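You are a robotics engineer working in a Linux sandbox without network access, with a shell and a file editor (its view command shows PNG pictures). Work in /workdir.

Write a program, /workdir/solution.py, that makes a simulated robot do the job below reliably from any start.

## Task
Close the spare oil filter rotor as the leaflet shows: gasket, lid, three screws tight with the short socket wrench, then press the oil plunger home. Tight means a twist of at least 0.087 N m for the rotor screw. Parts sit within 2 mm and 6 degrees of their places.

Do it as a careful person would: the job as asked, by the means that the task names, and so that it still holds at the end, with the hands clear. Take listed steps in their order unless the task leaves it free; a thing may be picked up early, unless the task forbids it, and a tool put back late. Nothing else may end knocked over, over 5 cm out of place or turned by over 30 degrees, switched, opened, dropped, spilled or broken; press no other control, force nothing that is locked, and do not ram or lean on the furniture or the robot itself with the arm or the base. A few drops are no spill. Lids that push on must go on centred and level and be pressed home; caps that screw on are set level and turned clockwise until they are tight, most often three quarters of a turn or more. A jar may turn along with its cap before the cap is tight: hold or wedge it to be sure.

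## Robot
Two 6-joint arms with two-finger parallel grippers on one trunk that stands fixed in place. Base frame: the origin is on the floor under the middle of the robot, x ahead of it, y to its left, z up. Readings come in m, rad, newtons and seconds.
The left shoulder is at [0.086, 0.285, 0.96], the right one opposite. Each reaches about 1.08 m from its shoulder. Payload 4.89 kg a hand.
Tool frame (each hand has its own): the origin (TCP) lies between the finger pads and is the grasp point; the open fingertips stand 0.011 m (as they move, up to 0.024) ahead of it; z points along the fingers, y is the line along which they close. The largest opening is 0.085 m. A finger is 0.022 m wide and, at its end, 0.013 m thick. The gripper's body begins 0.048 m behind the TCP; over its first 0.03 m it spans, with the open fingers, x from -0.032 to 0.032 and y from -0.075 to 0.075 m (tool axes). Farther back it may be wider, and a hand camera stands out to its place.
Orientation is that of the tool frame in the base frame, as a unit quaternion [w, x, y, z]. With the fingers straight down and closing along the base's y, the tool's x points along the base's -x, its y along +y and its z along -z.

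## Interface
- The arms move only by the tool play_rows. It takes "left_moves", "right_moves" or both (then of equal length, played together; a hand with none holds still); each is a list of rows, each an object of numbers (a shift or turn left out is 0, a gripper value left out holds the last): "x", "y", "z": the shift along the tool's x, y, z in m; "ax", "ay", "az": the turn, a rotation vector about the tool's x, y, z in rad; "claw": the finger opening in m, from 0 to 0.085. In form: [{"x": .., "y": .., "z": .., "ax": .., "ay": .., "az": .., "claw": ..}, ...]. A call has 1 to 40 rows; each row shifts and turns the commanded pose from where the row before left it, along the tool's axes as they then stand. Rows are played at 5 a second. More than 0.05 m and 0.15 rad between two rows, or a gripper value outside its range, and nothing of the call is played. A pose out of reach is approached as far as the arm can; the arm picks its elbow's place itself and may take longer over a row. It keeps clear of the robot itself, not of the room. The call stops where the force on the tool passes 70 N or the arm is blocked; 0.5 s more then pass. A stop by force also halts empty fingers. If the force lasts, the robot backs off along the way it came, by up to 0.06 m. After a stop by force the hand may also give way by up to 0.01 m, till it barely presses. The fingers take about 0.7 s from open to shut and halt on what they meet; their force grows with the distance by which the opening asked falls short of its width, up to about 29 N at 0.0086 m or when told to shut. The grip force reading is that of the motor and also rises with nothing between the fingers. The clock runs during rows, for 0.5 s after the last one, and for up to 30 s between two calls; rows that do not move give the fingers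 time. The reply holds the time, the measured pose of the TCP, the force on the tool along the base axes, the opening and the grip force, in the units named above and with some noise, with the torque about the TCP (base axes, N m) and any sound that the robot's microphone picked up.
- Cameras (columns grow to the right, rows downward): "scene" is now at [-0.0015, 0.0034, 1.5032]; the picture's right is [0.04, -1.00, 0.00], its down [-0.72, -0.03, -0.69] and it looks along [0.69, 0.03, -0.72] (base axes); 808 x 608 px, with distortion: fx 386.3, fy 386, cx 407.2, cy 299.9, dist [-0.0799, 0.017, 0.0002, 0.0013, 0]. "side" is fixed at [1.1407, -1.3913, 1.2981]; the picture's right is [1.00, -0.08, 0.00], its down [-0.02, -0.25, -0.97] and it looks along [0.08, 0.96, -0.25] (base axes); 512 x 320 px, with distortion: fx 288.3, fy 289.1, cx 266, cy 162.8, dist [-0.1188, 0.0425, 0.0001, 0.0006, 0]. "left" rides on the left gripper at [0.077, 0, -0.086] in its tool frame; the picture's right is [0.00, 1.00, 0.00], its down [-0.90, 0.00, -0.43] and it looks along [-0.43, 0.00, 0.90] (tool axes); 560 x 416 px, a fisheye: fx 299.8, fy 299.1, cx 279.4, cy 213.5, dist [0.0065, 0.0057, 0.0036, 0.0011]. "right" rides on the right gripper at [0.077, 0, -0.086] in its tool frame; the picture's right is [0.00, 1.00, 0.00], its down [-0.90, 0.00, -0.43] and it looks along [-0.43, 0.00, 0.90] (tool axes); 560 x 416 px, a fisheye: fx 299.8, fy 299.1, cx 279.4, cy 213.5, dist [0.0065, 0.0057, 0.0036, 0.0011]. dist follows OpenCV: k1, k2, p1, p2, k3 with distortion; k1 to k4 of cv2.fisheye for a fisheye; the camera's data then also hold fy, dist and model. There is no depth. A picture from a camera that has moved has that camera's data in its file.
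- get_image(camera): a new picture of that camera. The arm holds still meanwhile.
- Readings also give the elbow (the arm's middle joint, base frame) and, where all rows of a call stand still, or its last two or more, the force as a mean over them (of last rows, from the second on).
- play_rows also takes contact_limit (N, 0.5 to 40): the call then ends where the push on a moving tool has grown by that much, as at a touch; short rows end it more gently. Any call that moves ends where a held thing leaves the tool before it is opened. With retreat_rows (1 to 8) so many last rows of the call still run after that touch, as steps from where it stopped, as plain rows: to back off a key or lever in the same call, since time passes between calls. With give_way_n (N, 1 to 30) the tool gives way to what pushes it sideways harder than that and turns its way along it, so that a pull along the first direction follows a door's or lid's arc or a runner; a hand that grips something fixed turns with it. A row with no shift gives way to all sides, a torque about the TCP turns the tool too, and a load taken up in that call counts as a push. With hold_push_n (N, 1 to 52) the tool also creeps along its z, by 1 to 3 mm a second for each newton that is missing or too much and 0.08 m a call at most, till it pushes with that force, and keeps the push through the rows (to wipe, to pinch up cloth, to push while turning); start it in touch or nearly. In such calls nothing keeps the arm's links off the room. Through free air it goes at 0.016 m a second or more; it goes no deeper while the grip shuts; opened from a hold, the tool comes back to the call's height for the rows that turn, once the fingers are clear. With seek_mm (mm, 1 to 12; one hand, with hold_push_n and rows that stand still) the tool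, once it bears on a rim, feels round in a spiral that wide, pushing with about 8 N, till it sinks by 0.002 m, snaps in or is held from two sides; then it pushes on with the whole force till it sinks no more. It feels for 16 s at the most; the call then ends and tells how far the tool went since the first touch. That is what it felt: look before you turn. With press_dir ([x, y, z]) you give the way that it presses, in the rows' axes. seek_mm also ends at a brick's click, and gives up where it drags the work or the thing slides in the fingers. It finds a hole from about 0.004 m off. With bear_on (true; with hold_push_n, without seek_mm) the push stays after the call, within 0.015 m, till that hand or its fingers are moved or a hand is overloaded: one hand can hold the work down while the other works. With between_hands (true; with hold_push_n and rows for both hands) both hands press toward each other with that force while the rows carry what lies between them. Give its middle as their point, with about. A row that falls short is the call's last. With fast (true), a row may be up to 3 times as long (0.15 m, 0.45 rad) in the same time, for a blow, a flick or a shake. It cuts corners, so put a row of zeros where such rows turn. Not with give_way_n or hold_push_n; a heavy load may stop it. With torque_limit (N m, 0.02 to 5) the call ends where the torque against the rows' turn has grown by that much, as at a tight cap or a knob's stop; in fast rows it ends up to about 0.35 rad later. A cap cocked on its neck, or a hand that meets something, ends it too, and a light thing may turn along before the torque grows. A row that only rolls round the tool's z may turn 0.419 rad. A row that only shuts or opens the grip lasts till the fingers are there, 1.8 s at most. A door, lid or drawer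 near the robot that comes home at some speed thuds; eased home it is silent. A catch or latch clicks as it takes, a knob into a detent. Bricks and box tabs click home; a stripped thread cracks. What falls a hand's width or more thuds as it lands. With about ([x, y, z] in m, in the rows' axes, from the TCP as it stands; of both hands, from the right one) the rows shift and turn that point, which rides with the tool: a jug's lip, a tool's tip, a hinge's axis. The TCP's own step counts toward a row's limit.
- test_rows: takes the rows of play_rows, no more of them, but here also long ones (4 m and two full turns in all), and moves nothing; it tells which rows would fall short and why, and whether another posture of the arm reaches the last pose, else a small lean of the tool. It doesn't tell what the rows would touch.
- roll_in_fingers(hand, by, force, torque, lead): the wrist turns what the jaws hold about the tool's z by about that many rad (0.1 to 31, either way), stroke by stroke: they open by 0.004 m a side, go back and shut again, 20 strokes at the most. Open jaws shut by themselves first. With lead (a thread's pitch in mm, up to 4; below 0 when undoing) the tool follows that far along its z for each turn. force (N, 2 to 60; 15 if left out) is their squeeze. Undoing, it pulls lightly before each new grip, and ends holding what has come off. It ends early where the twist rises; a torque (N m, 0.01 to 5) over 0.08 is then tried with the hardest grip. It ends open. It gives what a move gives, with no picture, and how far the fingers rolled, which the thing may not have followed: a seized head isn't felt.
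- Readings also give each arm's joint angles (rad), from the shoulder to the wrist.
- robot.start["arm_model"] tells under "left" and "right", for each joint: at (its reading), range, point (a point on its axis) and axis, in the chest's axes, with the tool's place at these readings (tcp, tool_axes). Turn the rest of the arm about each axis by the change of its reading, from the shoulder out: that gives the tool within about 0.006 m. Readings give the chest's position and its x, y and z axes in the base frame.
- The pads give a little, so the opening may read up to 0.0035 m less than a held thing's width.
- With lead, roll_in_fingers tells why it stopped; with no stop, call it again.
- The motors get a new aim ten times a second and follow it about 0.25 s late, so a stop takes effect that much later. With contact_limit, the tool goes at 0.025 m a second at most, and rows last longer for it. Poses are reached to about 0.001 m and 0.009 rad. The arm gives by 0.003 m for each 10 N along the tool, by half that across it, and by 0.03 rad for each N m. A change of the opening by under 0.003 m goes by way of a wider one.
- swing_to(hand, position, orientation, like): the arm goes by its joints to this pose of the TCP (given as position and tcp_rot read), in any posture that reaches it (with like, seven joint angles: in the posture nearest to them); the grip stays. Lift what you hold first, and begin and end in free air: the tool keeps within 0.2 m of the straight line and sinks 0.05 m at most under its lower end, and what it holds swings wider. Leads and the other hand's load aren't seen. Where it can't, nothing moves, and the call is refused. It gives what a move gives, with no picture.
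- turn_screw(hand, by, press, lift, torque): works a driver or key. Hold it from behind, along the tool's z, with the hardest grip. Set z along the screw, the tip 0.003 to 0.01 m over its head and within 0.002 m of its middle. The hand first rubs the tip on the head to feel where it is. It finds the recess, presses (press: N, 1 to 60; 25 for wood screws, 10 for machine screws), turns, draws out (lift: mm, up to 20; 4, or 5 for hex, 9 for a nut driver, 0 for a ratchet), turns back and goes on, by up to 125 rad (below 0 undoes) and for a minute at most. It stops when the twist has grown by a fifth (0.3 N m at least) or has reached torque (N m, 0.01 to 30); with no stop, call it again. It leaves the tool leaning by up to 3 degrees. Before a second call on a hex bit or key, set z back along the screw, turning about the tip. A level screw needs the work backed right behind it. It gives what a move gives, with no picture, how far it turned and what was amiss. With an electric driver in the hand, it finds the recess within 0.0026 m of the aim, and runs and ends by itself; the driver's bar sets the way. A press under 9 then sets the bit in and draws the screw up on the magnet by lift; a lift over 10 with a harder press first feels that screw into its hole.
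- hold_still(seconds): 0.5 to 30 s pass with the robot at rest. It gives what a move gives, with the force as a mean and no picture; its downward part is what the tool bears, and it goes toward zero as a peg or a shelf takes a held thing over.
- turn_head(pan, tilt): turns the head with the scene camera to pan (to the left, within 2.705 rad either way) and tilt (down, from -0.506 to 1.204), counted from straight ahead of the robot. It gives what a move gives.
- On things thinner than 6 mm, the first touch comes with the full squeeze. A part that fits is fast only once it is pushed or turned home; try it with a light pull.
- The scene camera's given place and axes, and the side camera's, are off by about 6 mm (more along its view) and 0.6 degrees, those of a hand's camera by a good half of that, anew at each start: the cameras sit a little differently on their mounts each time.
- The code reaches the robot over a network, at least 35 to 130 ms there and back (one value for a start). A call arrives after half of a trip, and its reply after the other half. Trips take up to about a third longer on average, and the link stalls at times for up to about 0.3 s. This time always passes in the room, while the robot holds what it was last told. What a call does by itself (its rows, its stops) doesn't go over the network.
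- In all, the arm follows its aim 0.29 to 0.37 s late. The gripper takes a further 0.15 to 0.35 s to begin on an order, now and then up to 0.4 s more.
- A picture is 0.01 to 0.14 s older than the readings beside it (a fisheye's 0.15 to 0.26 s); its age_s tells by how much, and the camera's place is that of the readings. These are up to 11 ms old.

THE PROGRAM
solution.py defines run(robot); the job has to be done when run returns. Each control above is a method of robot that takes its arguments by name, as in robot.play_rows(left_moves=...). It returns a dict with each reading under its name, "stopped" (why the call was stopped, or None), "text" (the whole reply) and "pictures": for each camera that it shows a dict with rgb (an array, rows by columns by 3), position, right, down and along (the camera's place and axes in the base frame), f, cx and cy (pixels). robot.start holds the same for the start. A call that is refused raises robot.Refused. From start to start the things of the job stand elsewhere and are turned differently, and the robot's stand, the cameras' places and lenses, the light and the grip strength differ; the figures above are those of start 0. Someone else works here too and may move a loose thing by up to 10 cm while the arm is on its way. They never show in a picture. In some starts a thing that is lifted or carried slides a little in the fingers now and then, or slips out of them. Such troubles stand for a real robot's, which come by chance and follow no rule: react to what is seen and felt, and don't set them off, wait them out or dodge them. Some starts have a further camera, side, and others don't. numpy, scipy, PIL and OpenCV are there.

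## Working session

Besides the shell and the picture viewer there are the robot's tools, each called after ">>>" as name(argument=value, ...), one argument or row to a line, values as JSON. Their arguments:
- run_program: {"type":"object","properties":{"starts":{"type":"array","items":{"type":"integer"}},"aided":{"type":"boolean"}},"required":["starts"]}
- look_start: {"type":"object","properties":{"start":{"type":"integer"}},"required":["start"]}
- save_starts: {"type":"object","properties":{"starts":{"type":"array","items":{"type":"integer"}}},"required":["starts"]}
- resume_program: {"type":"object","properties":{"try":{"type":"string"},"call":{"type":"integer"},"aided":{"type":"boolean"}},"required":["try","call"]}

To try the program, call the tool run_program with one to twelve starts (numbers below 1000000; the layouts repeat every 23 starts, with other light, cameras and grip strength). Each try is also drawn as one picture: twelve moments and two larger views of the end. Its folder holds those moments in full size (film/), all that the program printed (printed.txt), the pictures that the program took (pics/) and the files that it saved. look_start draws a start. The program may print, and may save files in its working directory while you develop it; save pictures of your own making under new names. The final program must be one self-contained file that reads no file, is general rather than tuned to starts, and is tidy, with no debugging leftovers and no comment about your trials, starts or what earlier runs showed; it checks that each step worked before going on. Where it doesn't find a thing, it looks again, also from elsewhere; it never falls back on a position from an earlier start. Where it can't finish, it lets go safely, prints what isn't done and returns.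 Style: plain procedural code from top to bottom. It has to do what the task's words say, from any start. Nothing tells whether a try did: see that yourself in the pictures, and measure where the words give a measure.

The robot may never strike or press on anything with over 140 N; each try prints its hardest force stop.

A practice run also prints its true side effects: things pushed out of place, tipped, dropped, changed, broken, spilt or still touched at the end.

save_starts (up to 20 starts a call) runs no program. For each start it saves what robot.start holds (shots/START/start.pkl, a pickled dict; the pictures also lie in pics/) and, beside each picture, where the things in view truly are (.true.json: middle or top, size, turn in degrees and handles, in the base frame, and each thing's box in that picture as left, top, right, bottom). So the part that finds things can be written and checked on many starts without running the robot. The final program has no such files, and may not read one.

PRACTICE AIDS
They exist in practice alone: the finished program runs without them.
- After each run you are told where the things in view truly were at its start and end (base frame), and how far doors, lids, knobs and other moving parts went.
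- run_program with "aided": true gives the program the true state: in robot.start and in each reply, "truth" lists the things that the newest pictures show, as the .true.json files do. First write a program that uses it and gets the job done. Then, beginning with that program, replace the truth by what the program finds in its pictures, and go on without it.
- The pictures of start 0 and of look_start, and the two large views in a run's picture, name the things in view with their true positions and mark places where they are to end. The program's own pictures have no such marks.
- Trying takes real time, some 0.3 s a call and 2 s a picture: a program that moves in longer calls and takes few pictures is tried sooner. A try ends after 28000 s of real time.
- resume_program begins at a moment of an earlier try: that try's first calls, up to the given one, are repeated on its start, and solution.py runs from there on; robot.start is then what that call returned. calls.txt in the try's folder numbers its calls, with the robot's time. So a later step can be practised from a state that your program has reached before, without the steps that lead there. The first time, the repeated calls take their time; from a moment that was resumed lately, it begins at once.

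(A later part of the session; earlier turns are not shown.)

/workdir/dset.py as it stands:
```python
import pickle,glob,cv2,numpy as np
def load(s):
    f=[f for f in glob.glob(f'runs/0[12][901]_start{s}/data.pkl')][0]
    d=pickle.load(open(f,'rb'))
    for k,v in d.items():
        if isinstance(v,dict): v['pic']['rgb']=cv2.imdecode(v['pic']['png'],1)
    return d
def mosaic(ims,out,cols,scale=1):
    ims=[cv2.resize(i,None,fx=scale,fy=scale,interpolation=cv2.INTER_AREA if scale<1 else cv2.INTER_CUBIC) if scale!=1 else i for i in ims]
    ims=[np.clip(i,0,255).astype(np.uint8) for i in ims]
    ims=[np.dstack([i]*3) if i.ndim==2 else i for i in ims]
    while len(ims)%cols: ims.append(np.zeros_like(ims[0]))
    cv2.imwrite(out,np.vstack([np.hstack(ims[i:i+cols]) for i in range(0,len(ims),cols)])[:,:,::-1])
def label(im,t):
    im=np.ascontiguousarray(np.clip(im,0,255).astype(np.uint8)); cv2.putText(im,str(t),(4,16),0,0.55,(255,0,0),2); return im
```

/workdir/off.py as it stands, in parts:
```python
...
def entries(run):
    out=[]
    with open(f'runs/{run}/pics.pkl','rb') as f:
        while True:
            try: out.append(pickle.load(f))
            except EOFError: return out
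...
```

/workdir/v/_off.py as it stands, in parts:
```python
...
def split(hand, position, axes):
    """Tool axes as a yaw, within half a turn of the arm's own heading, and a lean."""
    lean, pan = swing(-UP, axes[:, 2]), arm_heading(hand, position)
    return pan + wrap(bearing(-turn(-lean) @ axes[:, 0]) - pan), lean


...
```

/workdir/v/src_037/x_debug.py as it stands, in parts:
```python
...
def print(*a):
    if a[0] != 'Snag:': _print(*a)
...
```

```bash
cd /workdir; cat src/f_steps.py
```

```text
# ---------------------------------------------------------------- holding a part

def forget(part):
    state["parts"] = [other for other in state["parts"] if other is not part]
    state["last seen"][part["kind"]] = middle(part)


def loose(kind):
    """The known parts of a kind that are not fitted yet; looks for one if there is none."""
    parts = [part for part in state["parts"] if part["kind"] == kind and not part.get("fitted")]
    return [part for part in parts if "stray" in part] or parts or [search(kind, state["last seen"].get(kind))]


def pose_in(hand):
    """The pose of the part that a hand holds."""
    (position, frame), grip = pose(hand), state["held"][hand]
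    return position + frame @ lever_of(grip), frame @ grip["hold"][1].T


def note_pose(hand, origin, axes):
    state["held"][hand]["hold"] = hold_of(origin, axes, *pose(hand))


def holding(hand):
    return hand in state["held"] and opening(hand) > state["held"][hand]["width"] - 0.003


def check_hold(hand):
    if not holding(hand):
        raise Snag(f"the {state['held'][hand]['kind']} has left the fingers")


def give_up_grip(hand, why):
    """Ends a try in which the grip proved of no use; the next try will take the part anew."""
    state["held"][hand]["use"] = "set aside"
    raise Snag(f"the {state['held'][hand]['kind']} {why}")


def shut_on(hand, part, grip):
    settle(hand, *tool_at(part["origin"], part["axes"], grip), tolerance=(0.0006, 0.0008, 0.0003))
    play(hand, [{"claw": grip["width"] - 0.005 if part["kind"] == "gasket" else 0.0}])
    note("shut", part["kind"], round(opening(hand) * 1e3, 1), (pose(hand)[0] - tool_at(part["origin"], part["axes"], grip)[0]) @ pose(hand)[1] * 1e3)  #D
    part["felt"] = opening(hand)


def onto_flats(hand, screw, grip):
    """A screw pivots in a grip across the corners of its head, so this takes it by the flats instead."""
    points, options = obstacles(middle(screw), None), []
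    for twelfth in turn(np.outer([1, -1], UP * np.pi / 6)):
        turned = dict(grip, hold=(twelfth @ grip["hold"][0], twelfth @ grip["hold"][1]), wide=0.015)
        tool = tool_at(screw["origin"], screw["axes"], turned)
        options.append((clearance(points, *tool, turned) if reachable(hand, *tool) else -1.0, turned))
    room, turned = max(options, key=lambda option: option[0])
    if room < -0.001:
        return grip
    play(hand, [{"claw": turned["wide"]}])
    shut_on(hand, screw, turned)
    return dict(turned, wide=grip["wide"])


def grasp(hand, part, grip):
    """Closes in on a part along the fingers and shuts them; returns whether they hold it."""
    position, axes = tool_at(part["origin"], part["axes"], grip)
    move(hand, position - (standoff(grip) - 0.006) * axes[:, 2], axes)
    if feel(hand, position - 0.001 * axes[:, 2] - pose(hand)[0], 0.002, 4.0):
        note("blocked", part["kind"], (pose(hand)[0] - position) * 1e3)  #D
        return False
    shut_on(hand, part, grip)
    if (part["kind"], grip["use"]) == ("screw", "fit") and 0.0086 < opening(hand) < 0.0098:
        grip = onto_flats(hand, part, grip)
    if not -0.003 < opening(hand) - grip["width"] < (0.02 if grip["use"] == "set aside" else 0.0018):
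        play(hand, [{"claw": grip["wide"]}])
        return False
    position, axes = tool_at(part["origin"], part["axes"], grip)
    shift = (pose(hand)[0] - position) @ axes * [1, 0, 1]
    state["held"][hand] = dict(grip, hold=(grip["hold"][0] + grip["hold"][1] @ shift, grip["hold"][1]))
    return True


def let_go(hand):
    """Opens the fingers; returns the part, which is taken to stay where it is."""
    origin, axes = pose_in(hand)
    grip = state["held"].pop(hand)
    state["last seen"][grip["kind"]] = origin
    play(hand, [{"claw": grip["wide"]}])
    return dict(kind=grip["kind"], origin=origin, axes=axes)


def inspect(hand):
    """The other hand's camera measures how a part really sits in the fingers."""
    observer, kind = OTHER[hand], state["held"][hand]["kind"]
    frame, plane = tilted(hand, 0.0), tilted(observer, SIDE[observer] * np.pi / 2)
    spot, half = at_height(free_spot(HANDS), 0.92), length(kind) / 2
    position = spot - frame @ (lever_of(state["held"][hand]) + half * state["held"][hand]["hold"][1][2])
    aside = position - (0.07 + 2 * half) * frame[:, 2]
    travel(hand, aside, DOWN)  # tilted only from here, the part's weight never pulls it sideways off the pads
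    move_both({hand: (aside, frame), observer: (spot - plane @ [0.055, 0.0, 0.05 + half], plane)}, claw=0.0)
    backdrop = look(observer)
    move(hand, position, frame)
    view = silhouette(look(observer), backdrop)
    blank_out(view, hand)
    origin, axes = pose_in(hand)
    pivot = pose(hand)[0] + 0.016 * frame[:, 2]
    for slack, span, grain in ((0.6, 0.01 + half / 4, 0.0006), (0.09, 0.003, 0.0003), (0.018, 0.001, 0.0002)):
        turns = turn(np.linspace(-slack, slack, 25)[:, None] * frame[:, 1])
        poses = [(pivot + each @ (origin - pivot), each @ axes) for each in turns]
        origin, axes, fit = match([view], [(LIGHT, SOLIDS[kind])], poses, span, grain, plane)
    note("inspect", kind, (origin - pose_in(hand)[0]) @ pose(hand)[1] * 1e3, np.degrees(rotation_vector(axes @ pose_in(hand)[1].T) @ pose(hand)[1])[1], round(fit, 2))  #D
    check(dict(kind=kind, origin=origin, axes=axes), "inspected")  #D
    if fit > 0.15:
        note_pose(hand, origin, axes)
    back_off(observer, 0.08)
    move(hand, position, DOWN)
    check_hold(hand)
    across, _, ahead = lever_of(state["held"][hand])
    if (kind, state["held"][hand]["use"]) == ("wrench", "fit") and (fit < 0.15 or abs(across) > 0.02 or ahead > 0.1):
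        give_up_grip(hand, "has slid too far in the fingers")


def offer(hand):
    """Turns the head of the held part toward the other hand."""
    headward = state["held"][hand]["hold"][1][2]
    if headward[2] > 0.7:
        frame = turn(0.6 * SIDE[hand] * UP) @ tilted(hand, SIDE[hand] * np.pi / 2, np.pi / 2)
        move(hand, at_height(pose(hand)[0], 1.0), frame)
    else:
        frames = [tilted(hand, yaw) for yaw in (np.pi / 2, -np.pi / 2)]
        move(hand, pose(hand)[0], max(frames, key=lambda frame: frame[2] @ headward))


def hand_over(giver):
    """Stands up a part that is held by its stem: the other hand takes it by its head."""
    taker, kind = OTHER[giver], state["held"][giver]["kind"]
    inspect(giver)
    offer(giver)
    origin, axes = pose_in(giver)
    grips = [head_grip(kind, yaw) for yaw in np.arange(0, 2 * np.pi, np.pi if kind == "wrench" else np.pi / 6)]
    away = pose(giver)[1][:, 2] + [-0.2, 0.0, 0.2]
    grip = max(grips, key=lambda grip: axes @ grip["hold"][1][:, 0] @ away)
    move(taker, *tool_at(origin + (standoff(grip) + 0.04) * axes[:, 2], axes, grip), claw=grip["wide"])
    if not grasp(taker, dict(kind=kind, origin=origin, axes=axes), grip):
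        back_off(taker, standoff(grip) + 0.04)
        give_up_grip(giver, "was not passed on")
    let_go(giver)
    back_off(giver, 0.08)
    note("handed over", opening(taker))  #D
    inspect(taker)
    return taker


# ---------------------------------------------------------------- setting down

HOLE_DEPTHS = {"lid": 0.004, "screw": 0.0047, "plunger": 0.01, "wrench": BLOCK_TOP - BLOCK_FLOOR}


def measure_disc_in(hand):
    """Measures how the gasket or the lid is shifted and turned in the fingers."""
    kind, (origin, axes) = state["held"][hand]["kind"], pose_in(hand)
    found, turned, fit = fit_disc([look(hand)], kind, origin, 0.008, axes, 0.3)
    note("in hand", kind, (found - origin) @ pose(hand)[1] * 1e3, np.degrees(rotation_vector(turned @ axes.T)[2]), round(fit, 3))  #D
    check(dict(kind=kind, origin=found, axes=turned), "in hand")  #D
    if fit > LEAST_FIT[kind]:
        note_pose(hand, found, turned)


def carry(hand, seats, height):
    """Brings the held part to this height over the best of the seats; returns that seat."""
    grip = state["held"][hand]
    seat = best_seat(hand, None, grip, seats)
    if seat is None:
        give_up_grip(hand, "cannot be brought to its place")
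    goal = tool_at(seat[0] + height * UP, seat[1], grip)
    note("carry", grip["kind"], carrying_height(hand, goal), quiet=True)  #D
    travel(hand, *goal, height=carrying_height(hand, goal))
    check_hold(hand)
    if grip["kind"] in DISCS and grip["use"] == "fit":
        measure_disc_in(hand)
    return seat


def aim(hand, origin, axes):
    """Brings the held part exactly to this pose."""
    grip = state["held"][hand]
    settle(hand, *tool_at(origin, axes, grip), lever_of(grip), (0.0005, 0.0005, 0.001))


def lower(hand, height, force=2.5):
    """Lowers the held part till it touches or its foot is at this height; returns the foot's height."""
    feel(hand, UP * (height - pose_in(hand)[0][2]), 0.001, force)
    return pose_in(hand)[0][2]


def set_aside(hand, seats=()):
    """Puts the held part on the bare bench, turned so that it can go on to the seats; returns the place."""
    kind, rest, spot = state["held"][hand]["kind"], state["held"][hand]["rest"], free_spot([hand])
    prop = np.eye(3)
    if kind == "wrench" and rest[2, 2] > 0.5:  # held from its top, it is let down from halfway to lying
        rest, prop = tipped(90, 0.0), tipped(-45, 0.0)
    options = []
    for yaw in np.arange(12) * np.pi / 6:
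        origin, axes = resting(kind, spot, TABLE, turn(UP * yaw) @ rest)
        part = dict(kind=kind, origin=origin, axes=axes)
        merit = plan_grip(part, seats)[0] - (height_under(surface(part)) > TABLE).mean()
        options.append((merit, [(origin, axes @ prop)]))
    origin, _ = carry(hand, [group for _, group in sorted(options, key=lambda option: -option[0])], 0.02)
    lower(hand, origin[2] - 0.004)
    let_go(hand)
    withdraw(hand)
    note("set aside", kind, origin)  #D
    return spot


def empty_hands():
    for hand, grip in list(state["held"].items()):
        search(grip["kind"], set_aside(hand))


def ease_in(hand, seat):
    """Lowers the lid by light touches, which do not drag the gasket; returns whether it went in."""
    for offset in np.r_[np.zeros((2, 3)), 0.001 * heading(np.arange(5) * 2.5)]:
        aim(hand, seat[0] + offset + 0.009 * UP, seat[1])
        proud = lower(hand, seat[0][2] - 0.002) - seat[0][2]
        note("touch", "lid", offset[:2] * 1e3, (pose_in(hand)[0] - seat[0]) * 1e3)  #D
        check_hold(hand)
        if proud < 0.002:
            return True
    return False


def feel_in(hand, seat):
    """Seeks the hole in a small spiral; returns whether the held part went in."""
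    kind = state["held"][hand]["kind"]
    depth, push = HOLE_DEPTHS[kind], 5 if kind == "screw" else 8
    aim(hand, seat[0] + (depth + 0.006) * UP, seat[1])
    for _ in range(4 if kind == "wrench" else 2):
        play(hand, [{}] * 3, hold_push_n=push, seek_mm=3, press_dir=(-UP @ pose(hand)[1]).tolist())
        note("seek", kind, (pose_in(hand)[0] - seat[0]) * 1e3, str(state["now"]["stopped"])[-110:-45])  #D
        check_hold(hand)
        if kind == "screw":
            if feel(hand, 0.007 * UP, 0.001, 3.0):  # its thread has caught, so it resists a light pull
                return True
        elif pose_in(hand)[0][2] - seat[0][2] < 0.45 * depth:
            return True
    return False


def insert(hand, seats):
    """Puts the held part into the hole at one of the seats; returns that seat."""
    kind = state["held"][hand]["kind"]
    for index in range(3):
        if index:
            inspect(hand)
        seat = carry(hand, seats, HOLE_DEPTHS[kind] + 0.018)
        if (ease_in if kind == "lid" else feel_in)(hand, seat):
            return seat
        position, axes = pose(hand)
        move(hand, position + (HOLE_DEPTHS[kind] + 0.015) * UP, axes)
    give_up_grip(hand, "did not go into its hole")


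def release(hand, seat):
    """Lets go of a part in its seat; returns the part with a picture of it."""
    distance = standoff(state["held"][hand])
    part = dict(let_go(hand), origin=seat[0], axes=seat[1])
    back_off(hand, distance + 0.005)
    return dict(part, views=[look(hand)])


def record(part):
    forget(part)
    state["parts"].append(dict(part, fitted=True))
    check(part, "set")  #D


# ---------------------------------------------------------------- picking up

def still_there(part, view):
    """Checks a part's place in a close picture and makes it more exact."""
    kind, origin, axes = part["kind"], part["origin"], part["axes"]
    layers = LOOKS["wrench hub"] if kind == "wrench" and not fallen(part) else look_of(part)
    seen, _, fit = match([view], layers, [(origin, axes)], 0.005, 0.0003)
    note("still_there", kind, (seen - origin)[:2] * 1e3, round(fit, 2), quiet=True)  #D
    if fit < 0.75 * LEAST_FIT[kind] or gap(seen, origin) > 0.0025:
        return False
    spin = 0.005 if kind in DISCS else 0.04 if kind in SMALL and fallen(part) else 0.0
    steps = [(0.0, spin * UP)] if spin else []
    part["origin"], part["axes"], _ = polish([view] + part["views"][:2], layers, origin, axes, steps, 0.0003)
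    return True


def take(hand, part, grip):
    """Tries one grip on a part; where that fails, it finds out how the part lies now."""
    kind, (position, axes) = part["kind"], tool_at(part["origin"], part["axes"], grip)
    travel(hand, position - standoff(grip) * axes[:, 2], axes, claw=grip["wide"])
    seen = still_there(part, look(hand)) or bool(misses_at(part))
    check(part, "before")  #D
    forget(part)
    if seen and grasp(hand, part, grip):
        return
    if kind in SMALL and grip["use"] == "fit" and abs(part.pop("felt", 0.0) - STEM_GRIPS[kind][1]) < 0.001:
        back_off(hand)
        state["parts"].append(dict(part, origin=2 * middle(part) - part["origin"], axes=part["axes"] @ DOWN))
    else:
        state["misses"].append((middle(part), seen * axes[:, 1]))
        search(kind, middle(part))


def pick_up(kind, seats):
    """Takes a part of this kind so that it can go to one of the seats; returns the hand."""
    for _ in range(8):
        for hand, grip in list(state["held"].items()):
            if grip["kind"] == kind and grip["use"] != "set aside":
                return hand if grip["use"] == "fit" else hand_over(hand)
            search(grip["kind"], set_aside(hand, seats if grip["kind"] == kind else ()))
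        plans = [(*plan_grip(part, seats), part) for part in loose(kind)]
        _, hand, grip, part = max(plans, key=lambda plan: plan[0])
        if hand is None:
            forget(part)
            state["misses"].append((middle(part), np.zeros(3)))
            raise Snag(f"the {kind} is out of reach")
        take(hand, part, grip)
    raise Snag(f"the {kind} could not be picked up")


# ---------------------------------------------------------------- gasket and lid

def as_laid(part):
    """The gasket or lid on the rotor as its pictures show it, and the shift and turn that it lacks."""
    kind, (centre, holes) = part["kind"], state["rotor"]
    origin, axes, fit = fit_disc(part["views"], kind, part["origin"], 0.012)
    spin = wrap(bearing(holes[:, 0]) - bearing(axes[:, 0]), THIRDS[1])
    note("laid", kind, (origin - centre)[:2] * 1e3, round(-np.degrees(spin), 2), round(fit, 2))  #D
    check(dict(kind=kind, origin=origin, axes=axes), "laid")  #D
    if fit < LEAST_FIT[kind]:
        raise Snag(f"the {kind} does not lie on the rotor")
    return dict(part, origin=origin, axes=axes), at_height(centre - origin, 0.0), spin


def in_line(shift, spin, slack):
    return gap(shift, 0.0) < slack and abs(spin) < 0.028


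def line_up(hand, gasket):
    """Slides the gasket on the rotor under the fingertips till its holes are in line."""
    for _ in range(5):
        gasket, shift, spin = as_laid(gasket)
        if in_line(shift, spin, 0.0015):
            return record(gasket)
        ahead = arm_heading(hand, gasket["origin"])
        frame = attitude(ahead + wrap(bearing(shift) - ahead, np.pi))
        move(hand, gasket["origin"] + (fingertips(0.044) + 0.0135) * UP, frame, claw=0.044)
        feel(hand, -0.016 * UP, 0.001, 2.5)
        here = pose(hand)[0]
        path = [(here + share * shift, turn(share * spin * UP) @ frame) for share in np.linspace(0, 1, 13)]
        play(hand, [{}] * 3 + rows_through(path) + [{}], hold_push_n=5)
        back_off(hand)
        gasket.update(origin=state["rotor"][0], views=[look(hand)])
    raise Snag("the gasket does not lie in its place")


def on_rotor(part, reach):
    return gap(part["origin"], state["rotor"][0]) < reach and part["origin"][2] > FACE - 0.02


def fit_gasket():
    centre = state["rotor"][0]
    if not state["held"] and on_rotor(loose("gasket")[0], 0.026):
        hand, gasket = nearest_hand(centre), loose("gasket")[0]
        forget(gasket)
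        travel(hand, *drawn_in(hand, gasket["origin"] + 0.06 * UP, attitude(0.0)), claw=0.085)
        return line_up(hand, dict(gasket, views=[look(hand)]))
    hand = pick_up("gasket", [seats_on_rotor(centre, FACE + 0.025, 3)])
    below = lowest_tip(*state["held"][hand]["hold"], state["held"][hand]["width"])
    origin, axes = carry(hand, [seats_on_rotor(centre, FACE + 0.0031 - min(below, -0.0034), 3)], 0.018)
    aim(hand, origin + 0.01 * UP, axes)
    aim(hand, at_height(origin, lower(hand, origin[2])), axes)
    line_up(hand, release(hand, (centre, axes)))


def check_gasket():
    """A snag with the lid may have shifted the gasket, so this uncovers it and lines it up anew."""
    if not state["held"] and on_rotor(loose("lid")[0], 0.07):
        pick_up("lid", [])
    empty_hands()
    for gasket in fitted("gasket"):
        gasket["fitted"] = False
    fit_gasket()


def fit_lid():
    if state["again"]:
        check_gasket()
    seats = [seats_on_rotor(state["rotor"][0], FACE - 0.004, 3)]
    hand = pick_up("lid", seats)
    lid, shift, spin = as_laid(release(hand, insert(hand, seats)))
    if not in_line(shift, spin, 0.0022):
        state["parts"].append(lid)
        raise Snag("the lid's holes are not in line")
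    record(lid)


# ---------------------------------------------------------------- screws and plunger

def empty_holes():
    """The bolt holes without a screw, the farthest first."""
    holes = sorted(holes_of(*state["rotor"]), key=lambda hole: -hole[0])
    return [hole for hole in holes if all(gap(hole, screw["origin"]) > 0.01 for screw in fitted("screw"))]


def screw_stands_in(hole, views):
    origin, _, fit = match(views, LOOKS["screw"], [(hole, np.eye(3))], 0.003, 0.0003)
    bare = match(views, LOOKS["hole"], [(at_height(hole, LID_TOP), np.eye(3))], 0.002, 0.0003)[2]
    note("in hole?", (origin - hole)[:2] * 1e3, round(fit, 2), round(bare, 2))  #D
    return fit > LEAST_FIT["screw"] and bare < 1.8 * fit and gap(origin, hole) < 0.0016


def check_screws():
    """After a snag: a screw may stand in its hole after all, or lie in the way of the next one."""
    centre = state["rotor"][0]
    views = views_around(centre)
    for hole in empty_holes():
        if screw_stands_in(hole, views):
            record(dict(kind="screw", origin=hole, axes=np.eye(3)))
    if sum(part["kind"] == "screw" for part in state["parts"]) < 3:
        state["parts"] += filter(beyond_doubt, find("screw", views, 1, TILTS["screw"], centre))
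        check(state["parts"][-1], "noted")  #D


def fit_screws():
    if state["again"] and not state["held"]:
        check_screws()
    while empty_holes():
        seats = [seats_on_rotor(hole, FACE, 24) for hole in empty_holes()]
        hand = pick_up("screw", seats)
        screw = release(hand, insert(hand, seats))
        if not screw_stands_in(screw["origin"], screw["views"]):
            raise Snag("a screw does not stand in its hole")
        record(screw)
        note("screw done")  #D


def fit_plunger():
    seats = [seats_on_rotor(state["rotor"][0], FACE + 0.01, 24)]
    hand = pick_up("plunger", seats)
    seat = insert(hand, seats)
    note("plunger down", (pose_in(hand)[0] - seat[0]) * 1e3)  #D
    plunger = release(hand, seat)
    state["parts"].append(plunger)
    top = seat[0] + length("plunger") * UP
    move(hand, top + (fingertips(0.0) + 0.015) * UP, attitude(split(hand, *pose(hand))[0]), claw=0.0)
    feel(hand, -0.016 * UP, 0.002, 4.0)
    play(hand, [{}] * 8, hold_push_n=20)
    proud = pose(hand)[0][2] - fingertips(0.0) - top[2]
    note("plunger pressed", proud * 1e3, np.array(state["now"][hand + "_wrist_force"]))  #D
    back_off(hand)
    snapshot(hand, "plunger set")  #D
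    if abs(proud) > 0.002:
        plunger["origin"] = seat[0] + max(proud, 0.0) * UP
        raise Snag("the plunger is not home")
    record(plunger)
```

```bash
cd /workdir; cat src/g_wrench.py src/h_run.py src/x_debug.py src/x_e6.py
```

```text
# ---------------------------------------------------------------- the wrench

STROKE = np.radians(300)  # five flats of the screw's head
TIGHT = 0.15  # N m; well above the 0.087 asked for, as the reading is noisy


def twist(hand):
    """The torque with which the screw resists a clockwise turn."""
    return float(state["now"][hand + "_wrist_torque"] @ pose_in(hand)[1][:, 2])


def steady_twist(hand):
    readings = []
    for _ in range(4):
        order("hold_still", seconds=0.5)
        readings.append(twist(hand))
    return np.mean(readings)


def spin(hand, angle, **limits):
    """Turns the held wrench clockwise about its own axis while pressing it on the screw."""
    (origin, axes), grip = pose_in(hand), state["held"][hand]
    turns = np.linspace(0.0, -angle, int(abs(angle) / 0.145) + 2)
    rows = rows_through([tool_at(origin, axes @ turn(UP * each), grip) for each in turns])
    return play(hand, rows + [{}], hold_push_n=6, **limits)


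def stance(hand, top):
    """The wrench's axes at the start of a stroke; it leans only if the arm would not reach."""
    grip = state["held"][hand]
    upright = turn(UP * (arm_heading(hand, top) + STROKE / 2 - bearing(-grip["hold"][1][:, 0])))
    inward = unit(at_height(state["arms"][hand]["point"][0] - top, 0.0))
    for lean in np.arange(0.0, 0.16, 0.008):
        axes = turn(lean * np.cross(UP, inward)) @ upright
        if all(reachable(hand, *tool_at(top + 0.009 * UP, axes @ turn(-UP * STROKE * share), grip))
               for share in (0.0, 0.5, 1.0)):
            return axes
    raise Snag("a screw is out of the wrench's reach")


def wind_back(hand, axes):
    """Lifts the socket off the screw and rolls the wrist back to the start of a stroke."""
    position, frame = pose(hand)
    angle = split(hand, position, axes @ state["held"][hand]["hold"][1])[0] - split(hand, position, frame)[0]
    count = int(abs(angle) / 0.41) + 1
    play(hand, [{"z": -0.006}] * 2 + [{}] + [{"az": float(-angle / count)}] * count)


def draw_tight(hand):
    """Turns on in small steps, as far as the wrist allows; returns whether the screw is tight."""
    tight = False
    for _ in range(10):
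        if tight or split(hand, *pose(hand))[0] - arm_heading(hand, pose(hand)[0]) < -2.75:
            break
        spin(hand, 0.14)
        first = twist(hand)  #D
        tight = twist(hand) > TIGHT - 0.02 and steady_twist(hand) > TIGHT
        note("torque", round(first, 2), round(twist(hand), 2), state["now"][hand + "_joint angles"][6], tight, quiet=True)  #D
    for _ in range(4):
        spin(hand, -0.07)
        if twist(hand) < 0.06:
            break
    return tight


def run_down(hand, screw):
    """Turns one screw stroke by stroke; returns whether it got tight."""
    top = screw["origin"] + 0.0157 * UP
    axes = stance(hand, top)
    travel(hand, *drawn_in(hand, *tool_at(top + 0.02 * UP, axes, state["held"][hand])))
    tight = False
    for _ in range(10):
        aim(hand, top + 0.008 * axes[:, 2], axes)
        play(hand, [{}] * 5, hold_push_n=6)
        height = pose_in(hand)[0][2] - top[2]
        if not -0.011 < height < 0.003:
            note("wrench height", (pose_in(hand)[0] - top) * 1e3)  #D
            break
        tight = spin(hand, STROKE, torque_limit=0.15) and draw_tight(hand)
        note("stroke", round(height * 1e3, 1), (pose_in(hand)[0] - top) * 1e3, np.array(state["now"][hand + "_wrist_torque"]), tight, quiet=True)  #D
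        if tight:
            break
        wind_back(hand, axes)
    back_off(hand, 0.015)
    return tight


def tighten_screws():
    if state["again"] and any(grip["use"] == "fit" for grip in state["held"].values()):
        put_wrench_back()  # for a fresh, straight grip
    hand = pick_up("wrench", [])
    inspect(hand)
    for screw in fitted("screw"):
        for _ in range(5):
            screw["tight"] = screw.get("tight") or run_down(hand, screw)
            if screw["tight"]:
                break
            inspect(hand)
        else:
            raise Snag("a screw did not get tight")


def put_wrench_back():
    hand = pick_up("wrench", [])
    origin, axes = state["block"]
    views = views_around(origin)
    mouth, _, fit = match(views, LOOKS["block"], [(at_height(origin, BLOCK_TOP), axes)], 0.008, 0.0003)
    note("mouth", (mouth - origin) * 1e3, fit)  #D
    seats = seats_at(at_height(mouth if fit > 0.3 else origin, BLOCK_FLOOR), axes, 2)
    seat = insert(hand, [seats[:1], seats[1:]])
    wrench = release(hand, seat)
    hub, _, fit = match(wrench["views"], LOOKS["wrench hub"], [seat], 0.008, 0.0003)
    note("hub", (hub - seat[0]) * 1e3, fit)  #D
    if fit < 0.75 * LEAST_FIT["wrench"]:
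        raise Snag("the wrench does not stand in its block")
    state["parts"].append(wrench)


# ---------------------------------------------------------------- the job

STEPS = (
    (study_bench, "finding the rotor and its parts"),
    (fit_gasket, "laying the gasket"),
    (fit_lid, "fitting the lid"),
    (fit_screws, "setting the screws in"),
    (tighten_screws, "tightening the screws"),
    (put_wrench_back, "putting the wrench back"),
    (fit_plunger, "pressing the plunger home"),
)
MOST_MISSES = 24  # after so many grips that found nothing, a part counts as lost


def recover():
    """Takes stock after a snag: a part that has left the fingers will be looked for again."""
    order("hold_still", seconds=1.0)
    for hand in HANDS:
        if hand in state["held"] and not holding(hand):
            let_go(hand)
        if hand not in state["held"]:
            play(hand, [{"claw": min(opening(hand) + 0.006, 0.085)}])
        withdraw(hand)


def attempt(step, count):
    """Runs a step, and again after each snag; returns whether it worked."""
    for index in range(count):
        try:
            state["again"] = index > 0
            if state["again"]:
                recover()
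            dump(step.__name__)  #D
            step()
            note("done", step.__name__)  #D
            return True
        except (Snag, state["robot"].Refused) as snag:
            print("Snag:", snag)
            note("SNAG", step.__name__, str(snag)[:90])  #D
            if len(state["misses"]) > MOST_MISSES:
                break
    return False


def clear_away():
    """Sets down on the bench whatever is still held, and takes both hands away."""
    for hand in list(state["held"]):
        set_aside(hand)
    for hand in HANDS:
        withdraw(hand)
    move_both({hand: parked(hand) for hand in HANDS})


def run(robot):
    state.update(robot=robot, now=dict(robot.start), arms=robot.start["arm_model"], held={}, misses=[],
                 mount={hand: np.zeros(6) for hand in HANDS})
    state["last seen"] = {}
    for index, (step, _) in enumerate(STEPS):
        if not attempt(step, 16):
            print("Not done:", ", ".join(words for _, words in STEPS[index:]))
            break
    else:
        print("The rotor is closed.")
    attempt(clear_away, 3)


# ---------------------------------------------------------------- development aids
import pickle, time, traceback
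np.set_printoptions(precision=4, suppress=True, linewidth=250)
DBG = dict(calls=0, n=0, t0=time.time(), truth=[], pics=[])
NAMES = {'gasket': 'rotor gasket', 'lid': 'rotor lid', 'screw': 'rotor screw', 'plunger': 'oil plunger', 'wrench': 'short socket wrench'}
def fmt(x):
    if isinstance(x, np.ndarray): return str(np.round(x, 4 if np.abs(x).max(initial=0) < 1.2 and x.shape == (3,) and x[2] > 0.7 and x[0] > 0.5 else 2).tolist()).replace(' ', '')
    return str(round(float(x), 4)) if isinstance(x, (float, np.floating)) else str(x)
def note(*a, quiet=False):
    line = f"[c{DBG['calls']} p{DBG['n']}] " + ' '.join(map(fmt, a))
    open('log.txt', 'a').write(f"{state['now'].get('clock', 0):.0f}s/{time.time() - DBG['t0']:.0f} " + line + '\n')
    if not quiet and VERBOSE: _print(line)
VERBOSE = False
_print = print
def print(*a):
    if a[0] != 'Snag:': _print(*a)
class Quit(Exception): pass
LIMIT = 1600
_order = order
def order(control, **arguments):
    DBG['calls'] += 1
    if state['now'].get('clock', 0) > LIMIT: raise Quit('time')
    reply = _order(control, **arguments)
    if reply.get('stopped'): note('stopped', reply['stopped'][:110], quiet=True)
    if 'sound' in reply['text'] or 'heard' in reply['text']: note('sound', [l for l in reply['text'].split('\n') if 'sound' in l or 'heard' in l], quiet=True)
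    if control == 'get_image':
        h = arguments['camera']; pic = dict(reply['pictures'][h]); pic['png'] = cv2.imencode('.png', pic.pop('rgb'))[1]
        DBG['truth'] = reply.get('truth') or []; DBG['n'] += 1
        held = {k: dict(kind=v['kind'], hold=v['hold']) for k, v in state['held'].items()}
        with open('pics.pkl', 'ab') as f:
            pickle.dump(dict(pic=pic, hand=h, pose=pose(h), opening=opening(h), truth=DBG['truth'], poses={k: pose(k) for k in HANDS}, held=held, call=DBG['calls']), f)
    return reply
def snapshot(hand, tag):
    order('get_image', camera=hand); note('snapshot', tag, quiet=True)
    if hand in state['held']: check(dict(kind=state['held'][hand]['kind'], origin=pose_in(hand)[0], axes=pose_in(hand)[1]), 'held')
def check(part, tag):
    T = [t for t in DBG['truth'] if t['name'] == NAMES[part['kind']]]
    if not T: return note('check', part['kind'], tag, 'no truth', quiet=True)
    c = middle(part); t = min(T, key=lambda t: np.linalg.norm(c - t['centre']))
    note('check', part['kind'], tag, 'truth-est', (t['centre'] - c) * 1e3, 'tilt', t['tilt'], 'yaw', t['yaw'], round(np.degrees(bearing(part['axes'][:, 0])), 1), np.array(t['centre']), quiet=True)
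_look = look
def look(hand):
    view = _look(hand); view['index'] = DBG['n'] - 1 + DBG.get('base', 0); return view
def dump(tag):
    import zlib
    keep = {k: v for k, v in state.items() if k not in ('robot', 'now', 'parts')}
    keep['parts'] = [dict(p, views=[v['index'] for v in p.get('views', [])[:2]]) for p in state.get('parts', [])]
    keep['chest'] = state['now']['chest position']
    open(f"state_{DBG['calls']:04d}_{tag}.z", 'wb').write(zlib.compress(pickle.dumps(keep)))
    if tag == 'fit_gasket': note('rotor', state['rotor'][0], np.degrees(bearing(state['rotor'][1][:, 0])), [(p['kind'][0], round(p['fit'], 2)) for p in state['parts']])
_search = search
def search(kind, near=None):
    try: part = _search(kind, near)
    except Snag:
        note('truth', [(np.array(t['centre']), t['tilt'], t['yaw']) for t in DBG['truth'] if t['name'] == NAMES[kind]]); raise Quit('lost ' + kind)
    check(part, 'found'); return part
_run = run
def run(robot):
    try: _run(robot)
    except Quit as q: note('QUIT', str(q)); print('QUIT', q)
    except Exception: note('CRASH', traceback.format_exc()); print(traceback.format_exc()[-400:])
    note('end'); print(sum('SNAG' in l for l in open('log.txt')), 'snags')


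import sys
LIMIT = 1700
BUDGET = dict(gasket=2, lid=2, screw=2, plunger=1, wrench=1)
_move_both = move_both
def move_both(goals, claw=None):
    callers = [f.name for f in traceback.extract_stack()]
    for hand, goal in goals.items():
        grip = state['held'].get(hand)
        if not grip or grip['use'] != 'fit' or not BUDGET[grip['kind']] or 'travel' not in callers or 'set_aside' in callers: continue
        count = row_count(hand, pose(hand), goal)
        if np.linalg.norm(goal[0] - pose(hand)[0]) < 0.015 or RNG.random() > (0.6 if len(goals) == 2 else 0.25): continue
        BUDGET[grip['kind']] -= 1
        rows = rows_through(poses_between(hand, pose(hand), goal, count)) + [{}, {}, {}]
        k = int(RNG.integers(0, count)); rows = rows[:k + 3]; rows[k]['claw'] = min(grip['width'] + 0.011, 0.085)
        try: play(hand, rows)
        except Snag: pass
        play(hand, [{}] * 3); play(hand, [{'claw': 0.0}])
        note('INJECT', grip['kind'], 'at', pose(hand)[0], 'row', k, 'of', count, 'opening', opening(hand))
        if not holding(hand): raise Snag('injected slip')
    _move_both(goals, claw)
_grips_for = grips_for
def grips_for(part):
    if part['kind'] == 'gasket':
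        yield from (g for g in _grips_for(part) if not (MODE['band'] and 'gasket' in state['last seen'] and not misses_at(part)) or g['width'] < 0.03 or part['origin'][2] > 0.7515)
        return
    steep = MODE['steep'] and part['kind'] == 'screw' and fallen(part) and 'stray' not in part and 'set_aside' not in [f.name for f in traceback.extract_stack()]
    for grip in _grips_for(part):
        if not steep or grip['use'] == 'set aside' and tool_at(part['origin'], part['axes'], grip)[1][2, 2] > -0.85: yield grip
_grasp = grasp
def grasp(hand, part, grip):
    if part['kind'] == 'wrench' and MODE['handle']:
        MODE['handle'] = False; BUDGET['wrench'] = 0
        odd = dict(grip, hold=(grip['hold'][0] + [0.033 * RNG.choice([-1, 1]), 0, 0.052], turn([RNG.uniform(-0.3, 0.3), 0, 0]) @ grip['hold'][1]))
        p, R = tool_at(part['origin'], part['axes'], odd); p = part['origin'] + part['axes'] @ [odd['hold'][0][0], 0, 0.121] - 0.012 * R[:, 2]
        odd['hold'] = hold_of(part['origin'], part['axes'], p, R)
        move(hand, p - 0.05 * R[:, 2], R); ok = _grasp(hand, part, odd); note('INJECT handle', ok)
        if ok:
            move(hand, pose(hand)[0] + 0.07 * UP, pose(hand)[1]); state['held'][hand] = dict(grip)
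        return ok
    ok = _grasp(hand, part, grip)
    if ok and part['kind'] == 'gasket' and MODE['flat'] and grip['use'] == 'fit':
        MODE['flat'] = False; note('INJECT flat'); state['held'][hand]['use'] = 'set aside'
    if ok and grip['use'] == 'set aside': MODE['steep'] = False
    return ok
def tighten_screws():
    inspect(pick_up('wrench', []))
STEPS = tuple((tighten_screws, w) if s.__name__ == 'tighten_screws' else (s, w) for s, w in STEPS)
_run2 = run
def run(robot):
    global RNG, MODE
    state['now'] = {}
    RNG = np.random.default_rng(int(robot.start['pictures']['scene']['rgb'].sum()) % 100000)
    MODE = dict(handle=RNG.random() < 0.4, steep=False, band=RNG.random() < 0.35, flat=RNG.random() < 0.3)
    BUDGET.update(gasket=1 if MODE['flat'] else 2, lid=1, screw=int(RNG.integers(1, 3)), plunger=int(RNG.random() < 0.4), wrench=int(RNG.random() < 0.3)); note('MODE', str(MODE), str(BUDGET))
    _run2(robot)
```

```bash
cd /workdir; cat t37.py; cat t42.py; cat gl.sh; ls runs | tail -30; ls runs/037_start46
```

```text
from off import *
import zlib
g=build(*ALL,'h_run')
for n in ('note','check','snapshot','dump'): g[n]=lambda *a,**k: None
globals().update({k:v for k,v in g.items() if not k.startswith('__')})
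def load(run,pat):
    setup(g,int(run.split('start')[1])); st=pickle.loads(zlib.decompress(open(sorted(glob.glob(f'runs/{run}/state_*{pat}*.z'))[-1],'rb').read())); state.update(st); return entries(run)
if __name__=='__main__':
    E=load('036_start91','tighten'); ims=[]
    for i in (186,187,188,189):
        v=view(g,E[i]); o=np.array([0.8797,-0.0032,0.7468]); z=unit(np.array([-0.88,0.47,0.0])); x=np.cross(z,UP)
        P=o+lattice(np.arange(-0.015,0.015,0.00015),np.arange(-0.01,0.14,0.00015))@np.array([x,z])
        im=np.uint8(np.clip(np.nan_to_num(colours(v,P))**0.8*120,0,255)).copy()
        for k in range(0,14): cv2.line(im,(int((k*0.01+0.01)/0.00015),0),(int((k*0.01+0.01)/0.00015),15),(255,255,0),1)
        ims.append(im)
    a=np.vstack(ims)
    E=load('036_start96','fit_screws'); c=state['rotor'][0]; ims=[]
    for i in (60,61,62,10):
        v=view(g,E[i]); ims.append(cv2.resize(crop(g,v,at_height(c,0.77),70,3,[([(0,[rod(0.037,0.748,0.792)])],at_height(c,0),np.eye(3),(255,255,0))]),(400,400)))
    cv2.imwrite('v/sock.png',np.hstack([a,np.vstack([np.hstack(ims[:2]),np.hstack(ims[2:])])])[...,::-1])
from t37 import *
ims=[]
for run,idx,c in (('037_start46',(57,58,59,60,61,62),(0.805,-0.054,0.748)),('037_start54',(63,64,65,80,81,82),(0.766,-0.115,0.748)),('037_start50',(61,62,63,83,84,85),(0.691,-0.105,0.744)),('037_start52',(37,38,39,41,42,43),(0.694,0.063,0.76))):
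    E=load(run,'fit_screws')
    ims.append(np.hstack([crop(g,view(g,E[i]),c,28,5) for i in idx]))
cv2.imwrite('v/lost.png',np.vstack(ims)[...,::-1])
#!/bin/bash
# gl.sh dir from to [extra-exclude]: log between calls
awk -v a=$2 -v b=$3 '{match($0,/\[c[0-9]+/); c=substr($0,RSTART+2,RLENGTH-2)+0; if(c>=a&&c<=b) print}' runs/$1/log.txt | grep -v -E "candidate|settle|on edge|lean\?|carry |] rotor ${4:+|$4}" | sed -E 's/^[0-9]+s\/[0-9]+ //; s/; the commanded.*//; s/stopped stopped in/stop/; s/the force on the tool changed by as much as was asked/touch/; s/truth-est //' | cut -c1-150
035_start84
035_start85
035_start86
035_start87
035_start88
035_start89
036_start41
036_start42
036_start90
036_start91
036_start92
036_start93
036_start94
036_start95
036_start96
036_start97
036_start98
036_start99
037_start43
037_start44
037_start45
037_start46
037_start48
037_start50
037_start51
037_start52
037_start53
037_start54
037_start94
037_start95
calls.txt
film
film.png
log.txt
pics
pics.pkl
printed.txt
solution.py
state_0000_study_bench.z
state_0049_fit_gasket.z
state_0075_fit_lid.z
state_0093_fit_lid.z
state_0125_fit_screws.z
state_0146_fit_screws.z
state_0263_tighten_screws.z
state_0283_put_wrench_back.z
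state_0302_fit_plunger.z
```

```bash
cd /workdir; cat t23.py; cat v/edit1.py; grep -h "plunger" runs/037_start46/log.txt | tail -40 | cut -c1-200
```

```text
import sys; from off import *
# t23.py out run:idx[:x0,y0,x1,y1[:scale]] ...   (idx = p-1)
ims=[]; C={}
for a in sys.argv[2:]:
    f=a.split(':'); E=C.setdefault(f[0],None) or entries(f[0]); C[f[0]]=E
    im=cv2.imdecode(E[int(f[1])]['pic']['png'],1)
    if len(f)>2: x0,y0,x1,y1=map(int,f[2].split(',')); im=im[y0:y1,x0:x1]
    k=float(f[3]) if len(f)>3 else 1; im=cv2.resize(im,None,fx=k,fy=k,interpolation=cv2.INTER_CUBIC)
    ims.append(im)
rows=[[]]
for im in ims:
    if sum(i.shape[1] for i in rows[-1])+im.shape[1]>1700: rows.append([])
    rows[-1].append(im)
R=[]
for r in rows:
    h=max(i.shape[0] for i in r); R.append(np.hstack([np.pad(i,((0,h-i.shape[0]),(0,0),(0,0))) for i in r]))
w=max(r.shape[1] for r in R)
cv2.imwrite(f'v/{sys.argv[1]}.png',np.vstack([np.pad(r,((0,0),(0,w-r.shape[1]),(0,0))) for r in R])[...,::-1])
import re
def sub(f, a, b):
    s = open(f'src/{f}.py').read(); assert s.count(a) == 1, (f, a, s.count(a)); open(f'src/{f}.py', 'w').write(s.replace(a, b))
def fn(f, name, new):
    s = open(f'src/{f}.py').read(); m = re.search(rf'^def {name}\(.*?(?=^\S|\Z)', s.replace('\n)', '\n '), re.S | re.M)
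    m = re.compile(rf'^def {name}\(.*\n(?:(?:[ \t].*)?\n)*', re.M).search(s); assert m, name
    old = m.group(0); tail = old[len(old.rstrip('\n')):]
    open(f'src/{f}.py', 'w').write(s[:m.start()] + (new.strip('\n') + tail if new else '') + s[m.end():])
692s/1380 [c357 p77] candidate plunger [0.8832,-0.5247,0.748] 1.0 0.1035 False
692s/1380 [c357 p77] candidate plunger [0.7592,-0.5818,0.74] 1.0 0.0309 False
692s/1381 [c357 p77] candidate plunger [0.8827,-0.4968,0.7553] 0.0 0.0712 False
692s/1381 [c357 p77] candidate plunger [0.8853,-0.4449,0.7422] 0.866 0.1617 False
692s/1381 [c357 p77] candidate plunger [0.7394,-0.5048,0.74] 1.0 0.0432 False
692s/1381 [c357 p77] candidate plunger [0.8831,-0.4774,0.7553] 0.0 0.0919 False
692s/1381 [c357 p77] candidate plunger [0.677,-0.5852,0.7473] 0.0 0.1256 False
692s/1381 [c357 p77] candidate plunger [0.7213,-0.5206,0.7473] 0.0 0.0628 False
692s/1381 [c357 p77] candidate plunger [0.7665,-0.5301,0.7473] 0.0 0.0905 False
692s/1381 [c357 p77] candidate plunger [0.7775,-0.5676,0.74] 1.0 0.0709 False
692s/1381 [c357 p77] candidate plunger [0.7352,-0.5373,0.74] 1.0 0.0452 False
692s/1381 [c357 p77] candidate plunger [0.7882,-0.4538,0.7553] 0.0 0.1412 False
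692s/1381 [c357 p77] candidate plunger [0.7049,-0.4928,0.748] 1.0 0.0526 False
710s/1403 [c366 p80] candidate plunger [0.8147,-0.0489,0.7473] 0.0 0.1581 False
710s/1404 [c366 p80] candidate plunger [0.8506,-0.1877,0.7473] 0.0 0.1885 False
710s/1404 [c366 p80] candidate plunger [0.8527,-0.1611,0.7473] 0.0 0.1764 False
710s/1404 [c366 p80] candidate plunger [0.8509,-0.1897,0.7422] 0.866 0.1871 False
710s/1404 [c366 p80] candidate plunger [0.7912,-0.1677,0.74] 1.0 0.0696 False
710s/1404 [c366 p80] candidate plunger [0.857,-0.1075,0.7473] 0.0 0.1702 False
710s/1404 [c366 p80] candidate plunger [0.7891,-0.1617,0.7473] 0.0 0.1239 False
710s/1404 [c366 p80] candidate plunger [0.7804,-0.1544,0.7502] 0.866 0.142 False
710s/1404 [c366 p80] candidate plunger [0.7763,-0.1279,0.7422] 0.866 0.0817 False
710s/1404 [c366 p80] candidate plunger [0.8434,-0.1427,0.7473] 0.0 0.1212 False
710s/1404 [c366 p80] candidate plunger [0.772,-0.0888,0.74] 1.0 0.0731 False
710s/1404 [c366 p80] candidate plunger [0.8632,-0.0678,0.7473] 0.0 0.1271 False
710s/1404 [c366 p80] candidate plunger [0.7649,-0.0862,0.74] 1.0 0.0989 False
710s/1405 [c366 p80] candidate plunger [0.7744,-0.2039,0.74] 1.0 0.1011 False
710s/1405 [c366 p80] candidate plunger [0.8332,-0.0968,0.74] 1.0 0.0493 False
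710s/1405 [c366 p80] candidate plunger [0.8219,-0.1656,0.7473] 0.0 0.0392 False
710s/1405 [c366 p80] candidate plunger [0.7999,-0.0828,0.7422] 0.866 0.1029 False
710s/1405 [c366 p80] candidate plunger [0.774,-0.1838,0.74] 1.0 0.0633 False
710s/1405 [c366 p80] candidate plunger [0.8391,-0.1197,0.74] 1.0 0.0707 False
710s/1405 [c366 p80] candidate plunger [0.8055,-0.2982,0.7473] 0.0 0.0584 False
710s/1405 [c366 p80] candidate plunger [0.7131,-0.1607,0.7473] 0.0 0.0397 False
710s/1405 [c366 p80] candidate plunger [0.8652,-0.0419,0.7473] 0.0 0.1572 False
710s/1405 [c366 p80] candidate plunger [0.7997,-0.0728,0.7473] 0.0 0.0528 False
710s/1405 [c366 p80] candidate plunger [0.8198,-0.3022,0.7473] 0.0 0.0272 False
710s/1405 [c366 p80] candidate plunger [0.8488,-0.0807,0.7473] 0.0 0.0612 False
710s/1405 [c366 p80] candidate plunger [0.8431,-0.0628,0.7473] 0.0 0.078 False
710s/1405 [c366 p80] QUIT lost plunger
```

```bash
cd /workdir; cat off.py; cat > t43.py <<'E'
from t37 import *
import os
out=[]
for d in sorted(glob.glob('runs/*/pics.pkl')):
    run=d.split('/')[1]
    if int(run[:3])<20: continue
    try: E=entries(run)
    except Exception as e: continue
    last=None
    for i,e in enumerate(E):
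        for t in e['truth']:
            if t['name']=='oil plunger' and t['tilt']>15 and not any(h['kind']=='plunger' for h in e.get('held',{}).values()):
                key=(tuple(np.round(t['centre'],3)),round(t['tilt']),round(t['yaw']))
                if key!=last: out.append([run,key,[]]); last=key
                out[-1][2].append(i)
for o in out: print(o[0],[float(x) for x in o[1][0]],o[1][1:],o[2][0],o[2][-1],len(o[2]))
E
python3 t43.py
```

```text
import sys,pickle,time,warnings,numpy as np,cv2,glob
import dset
from dset import mosaic,label
from scipy.spatial.transform import Rotation
def build(*parts):
    g={}
    src=''.join(open(f'src/{p}.py').read() for p in parts)
    open('v/_off.py','w').write(src)
    exec(compile(src,'v/_off.py','exec'),g); return g
class Fake:
    def get_image(self,camera):
        v=self.v; p,R=v['pose']; q=Rotation.from_matrix(R).as_quat(); h=v['hand']
        return {'pictures':{h:v['pic']},h+'_position':p,h+'_tcp_rot':[q[3],*q[:3]],h+'_gripper_width':v['opening']}
def setup(g,s):
    st=pickle.load(open(f'shots/{s%40}/start.pkl','rb'))
    g['state'].clear(); g['state'].update(robot=Fake(),now=st,arms=st['arm_model'],mount={h:np.zeros(6) for h in('left','right')})
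def view(g,v):
    if 'rgb' not in v['pic']: v['pic']['rgb']=cv2.imdecode(v['pic']['png'],1)
    g['state']['robot'].v=v; return g['look'](v['hand'])
def truth(d,name,keys=None):
    out=[]
    for k,v in d.items():
        if isinstance(v,dict) and (keys is None or k.startswith(keys)):
            for t in v['truth']:
                if t['name']==name and not any(np.linalg.norm(np.array(t['centre'])-u['centre'])<0.003 for u in out): out.append(t)
    return out
def crop(g,v,c,half=20,k=7,outl=(),gain=110):
    uv=g['project'](v,np.array(c)); M=np.array([[-k,0,k*(half+uv[0])],[0,-k,k*(half+uv[1])]])
    im=cv2.warpAffine(np.nan_to_num(v['colour']),M,(2*half*k,2*half*k),flags=cv2.INTER_CUBIC)
    im=np.clip(np.clip(im,0,9)**0.8*gain*1.3,0,255).astype(np.uint8)
    for layers,o,A,col in outl:
        for _,shape in layers:
            for pts,ink in shape:
                q=g['project'](v,o+pts@A.T)@M[:,:2].T+M[:,2]
                cv2.polylines(im,[cv2.convexHull(np.rint(q*16).astype(np.int32))],True,col,1,cv2.LINE_AA,4)
    return im
def entries(run):
    out=[]
    with open(f'runs/{run}/pics.pkl','rb') as f:
        while True:
            try: out.append(pickle.load(f))
            except EOFError: return out
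def load_state(g,run,name='state_study_bench.pkl'):
    setup(g,int(run.split('start')[1])); g['state'].update(pickle.load(open(f'runs/{run}/{name}','rb'))); g['note']=lambda *a,**k:None
ALL=('a_core','b_cam','c_match','d_find','e_plan','f_steps','g_wrench')
026_start4 [0.641, 0.056, 0.008] (90, 98) 59 60 2
026_start6 [0.675, -0.008, 0.752] (29, -142) 0 50 51
026_start6 [0.652, -0.031, 0.748] (90, -63) 53 73 21
027_start6 [0.675, -0.008, 0.752] (29, -142) 0 15 16
029_start23 [0.76, -0.132, 0.747] (90, -18) 40 54 15
029_start24 [0.774, -0.159, 0.748] (90, -7) 40 43 4
029_start24 [0.752, -0.162, 0.748] (90, 0) 44 54 11
029_start25 [0.719, 0.006, 0.751] (180, 169) 48 62 15
029_start26 [0.657, 0.035, 0.748] (90, 29) 71 85 15
029_start27 [0.721, -0.125, 0.748] (90, 174) 40 43 4
029_start27 [0.733, -0.112, 0.748] (90, 161) 44 54 11
029_start28 [0.759, -0.08, 0.748] (90, 29) 82 96 15
029_start29 [0.675, -0.008, 0.752] (29, -142) 0 77 78
029_start30 [0.763, -0.287, 0.747] (77, -3) 41 55 15
029_start31 [0.664, 0.314, 0.748] (90, -47) 63 77 15
029_start32 [0.764, -0.057, 0.748] (90, -22) 40 54 15
029_start33 [0.646, 0.053, 0.747] (78, 31) 73 73 1
029_start33 [0.645, 0.054, 0.748] (90, 77) 74 104 31
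029_start34 [0.752, -0.016, 0.748] (90, -138) 78 92 15
036_start90 [0.829, -0.095, 0.748] (90, -114) 93 146 52
036_start90 [0.829, -0.095, 0.747] (90, -114) 147 260 109
036_start98 [0.675, -0.008, 0.752] (29, -142) 0 45 46
037_start46 [0.804, -0.054, 0.747] (77, -75) 56 56 1
037_start46 [0.805, -0.054, 0.748] (90, -69) 57 79 23
037_start52 [0.675, -0.008, 0.752] (29, -142) 0 63 64
037_start54 [0.766, -0.115, 0.748] (90, 38) 63 82 20
037_start95 [0.664, -0.04, 0.748] (90, 32) 120 249 130
```

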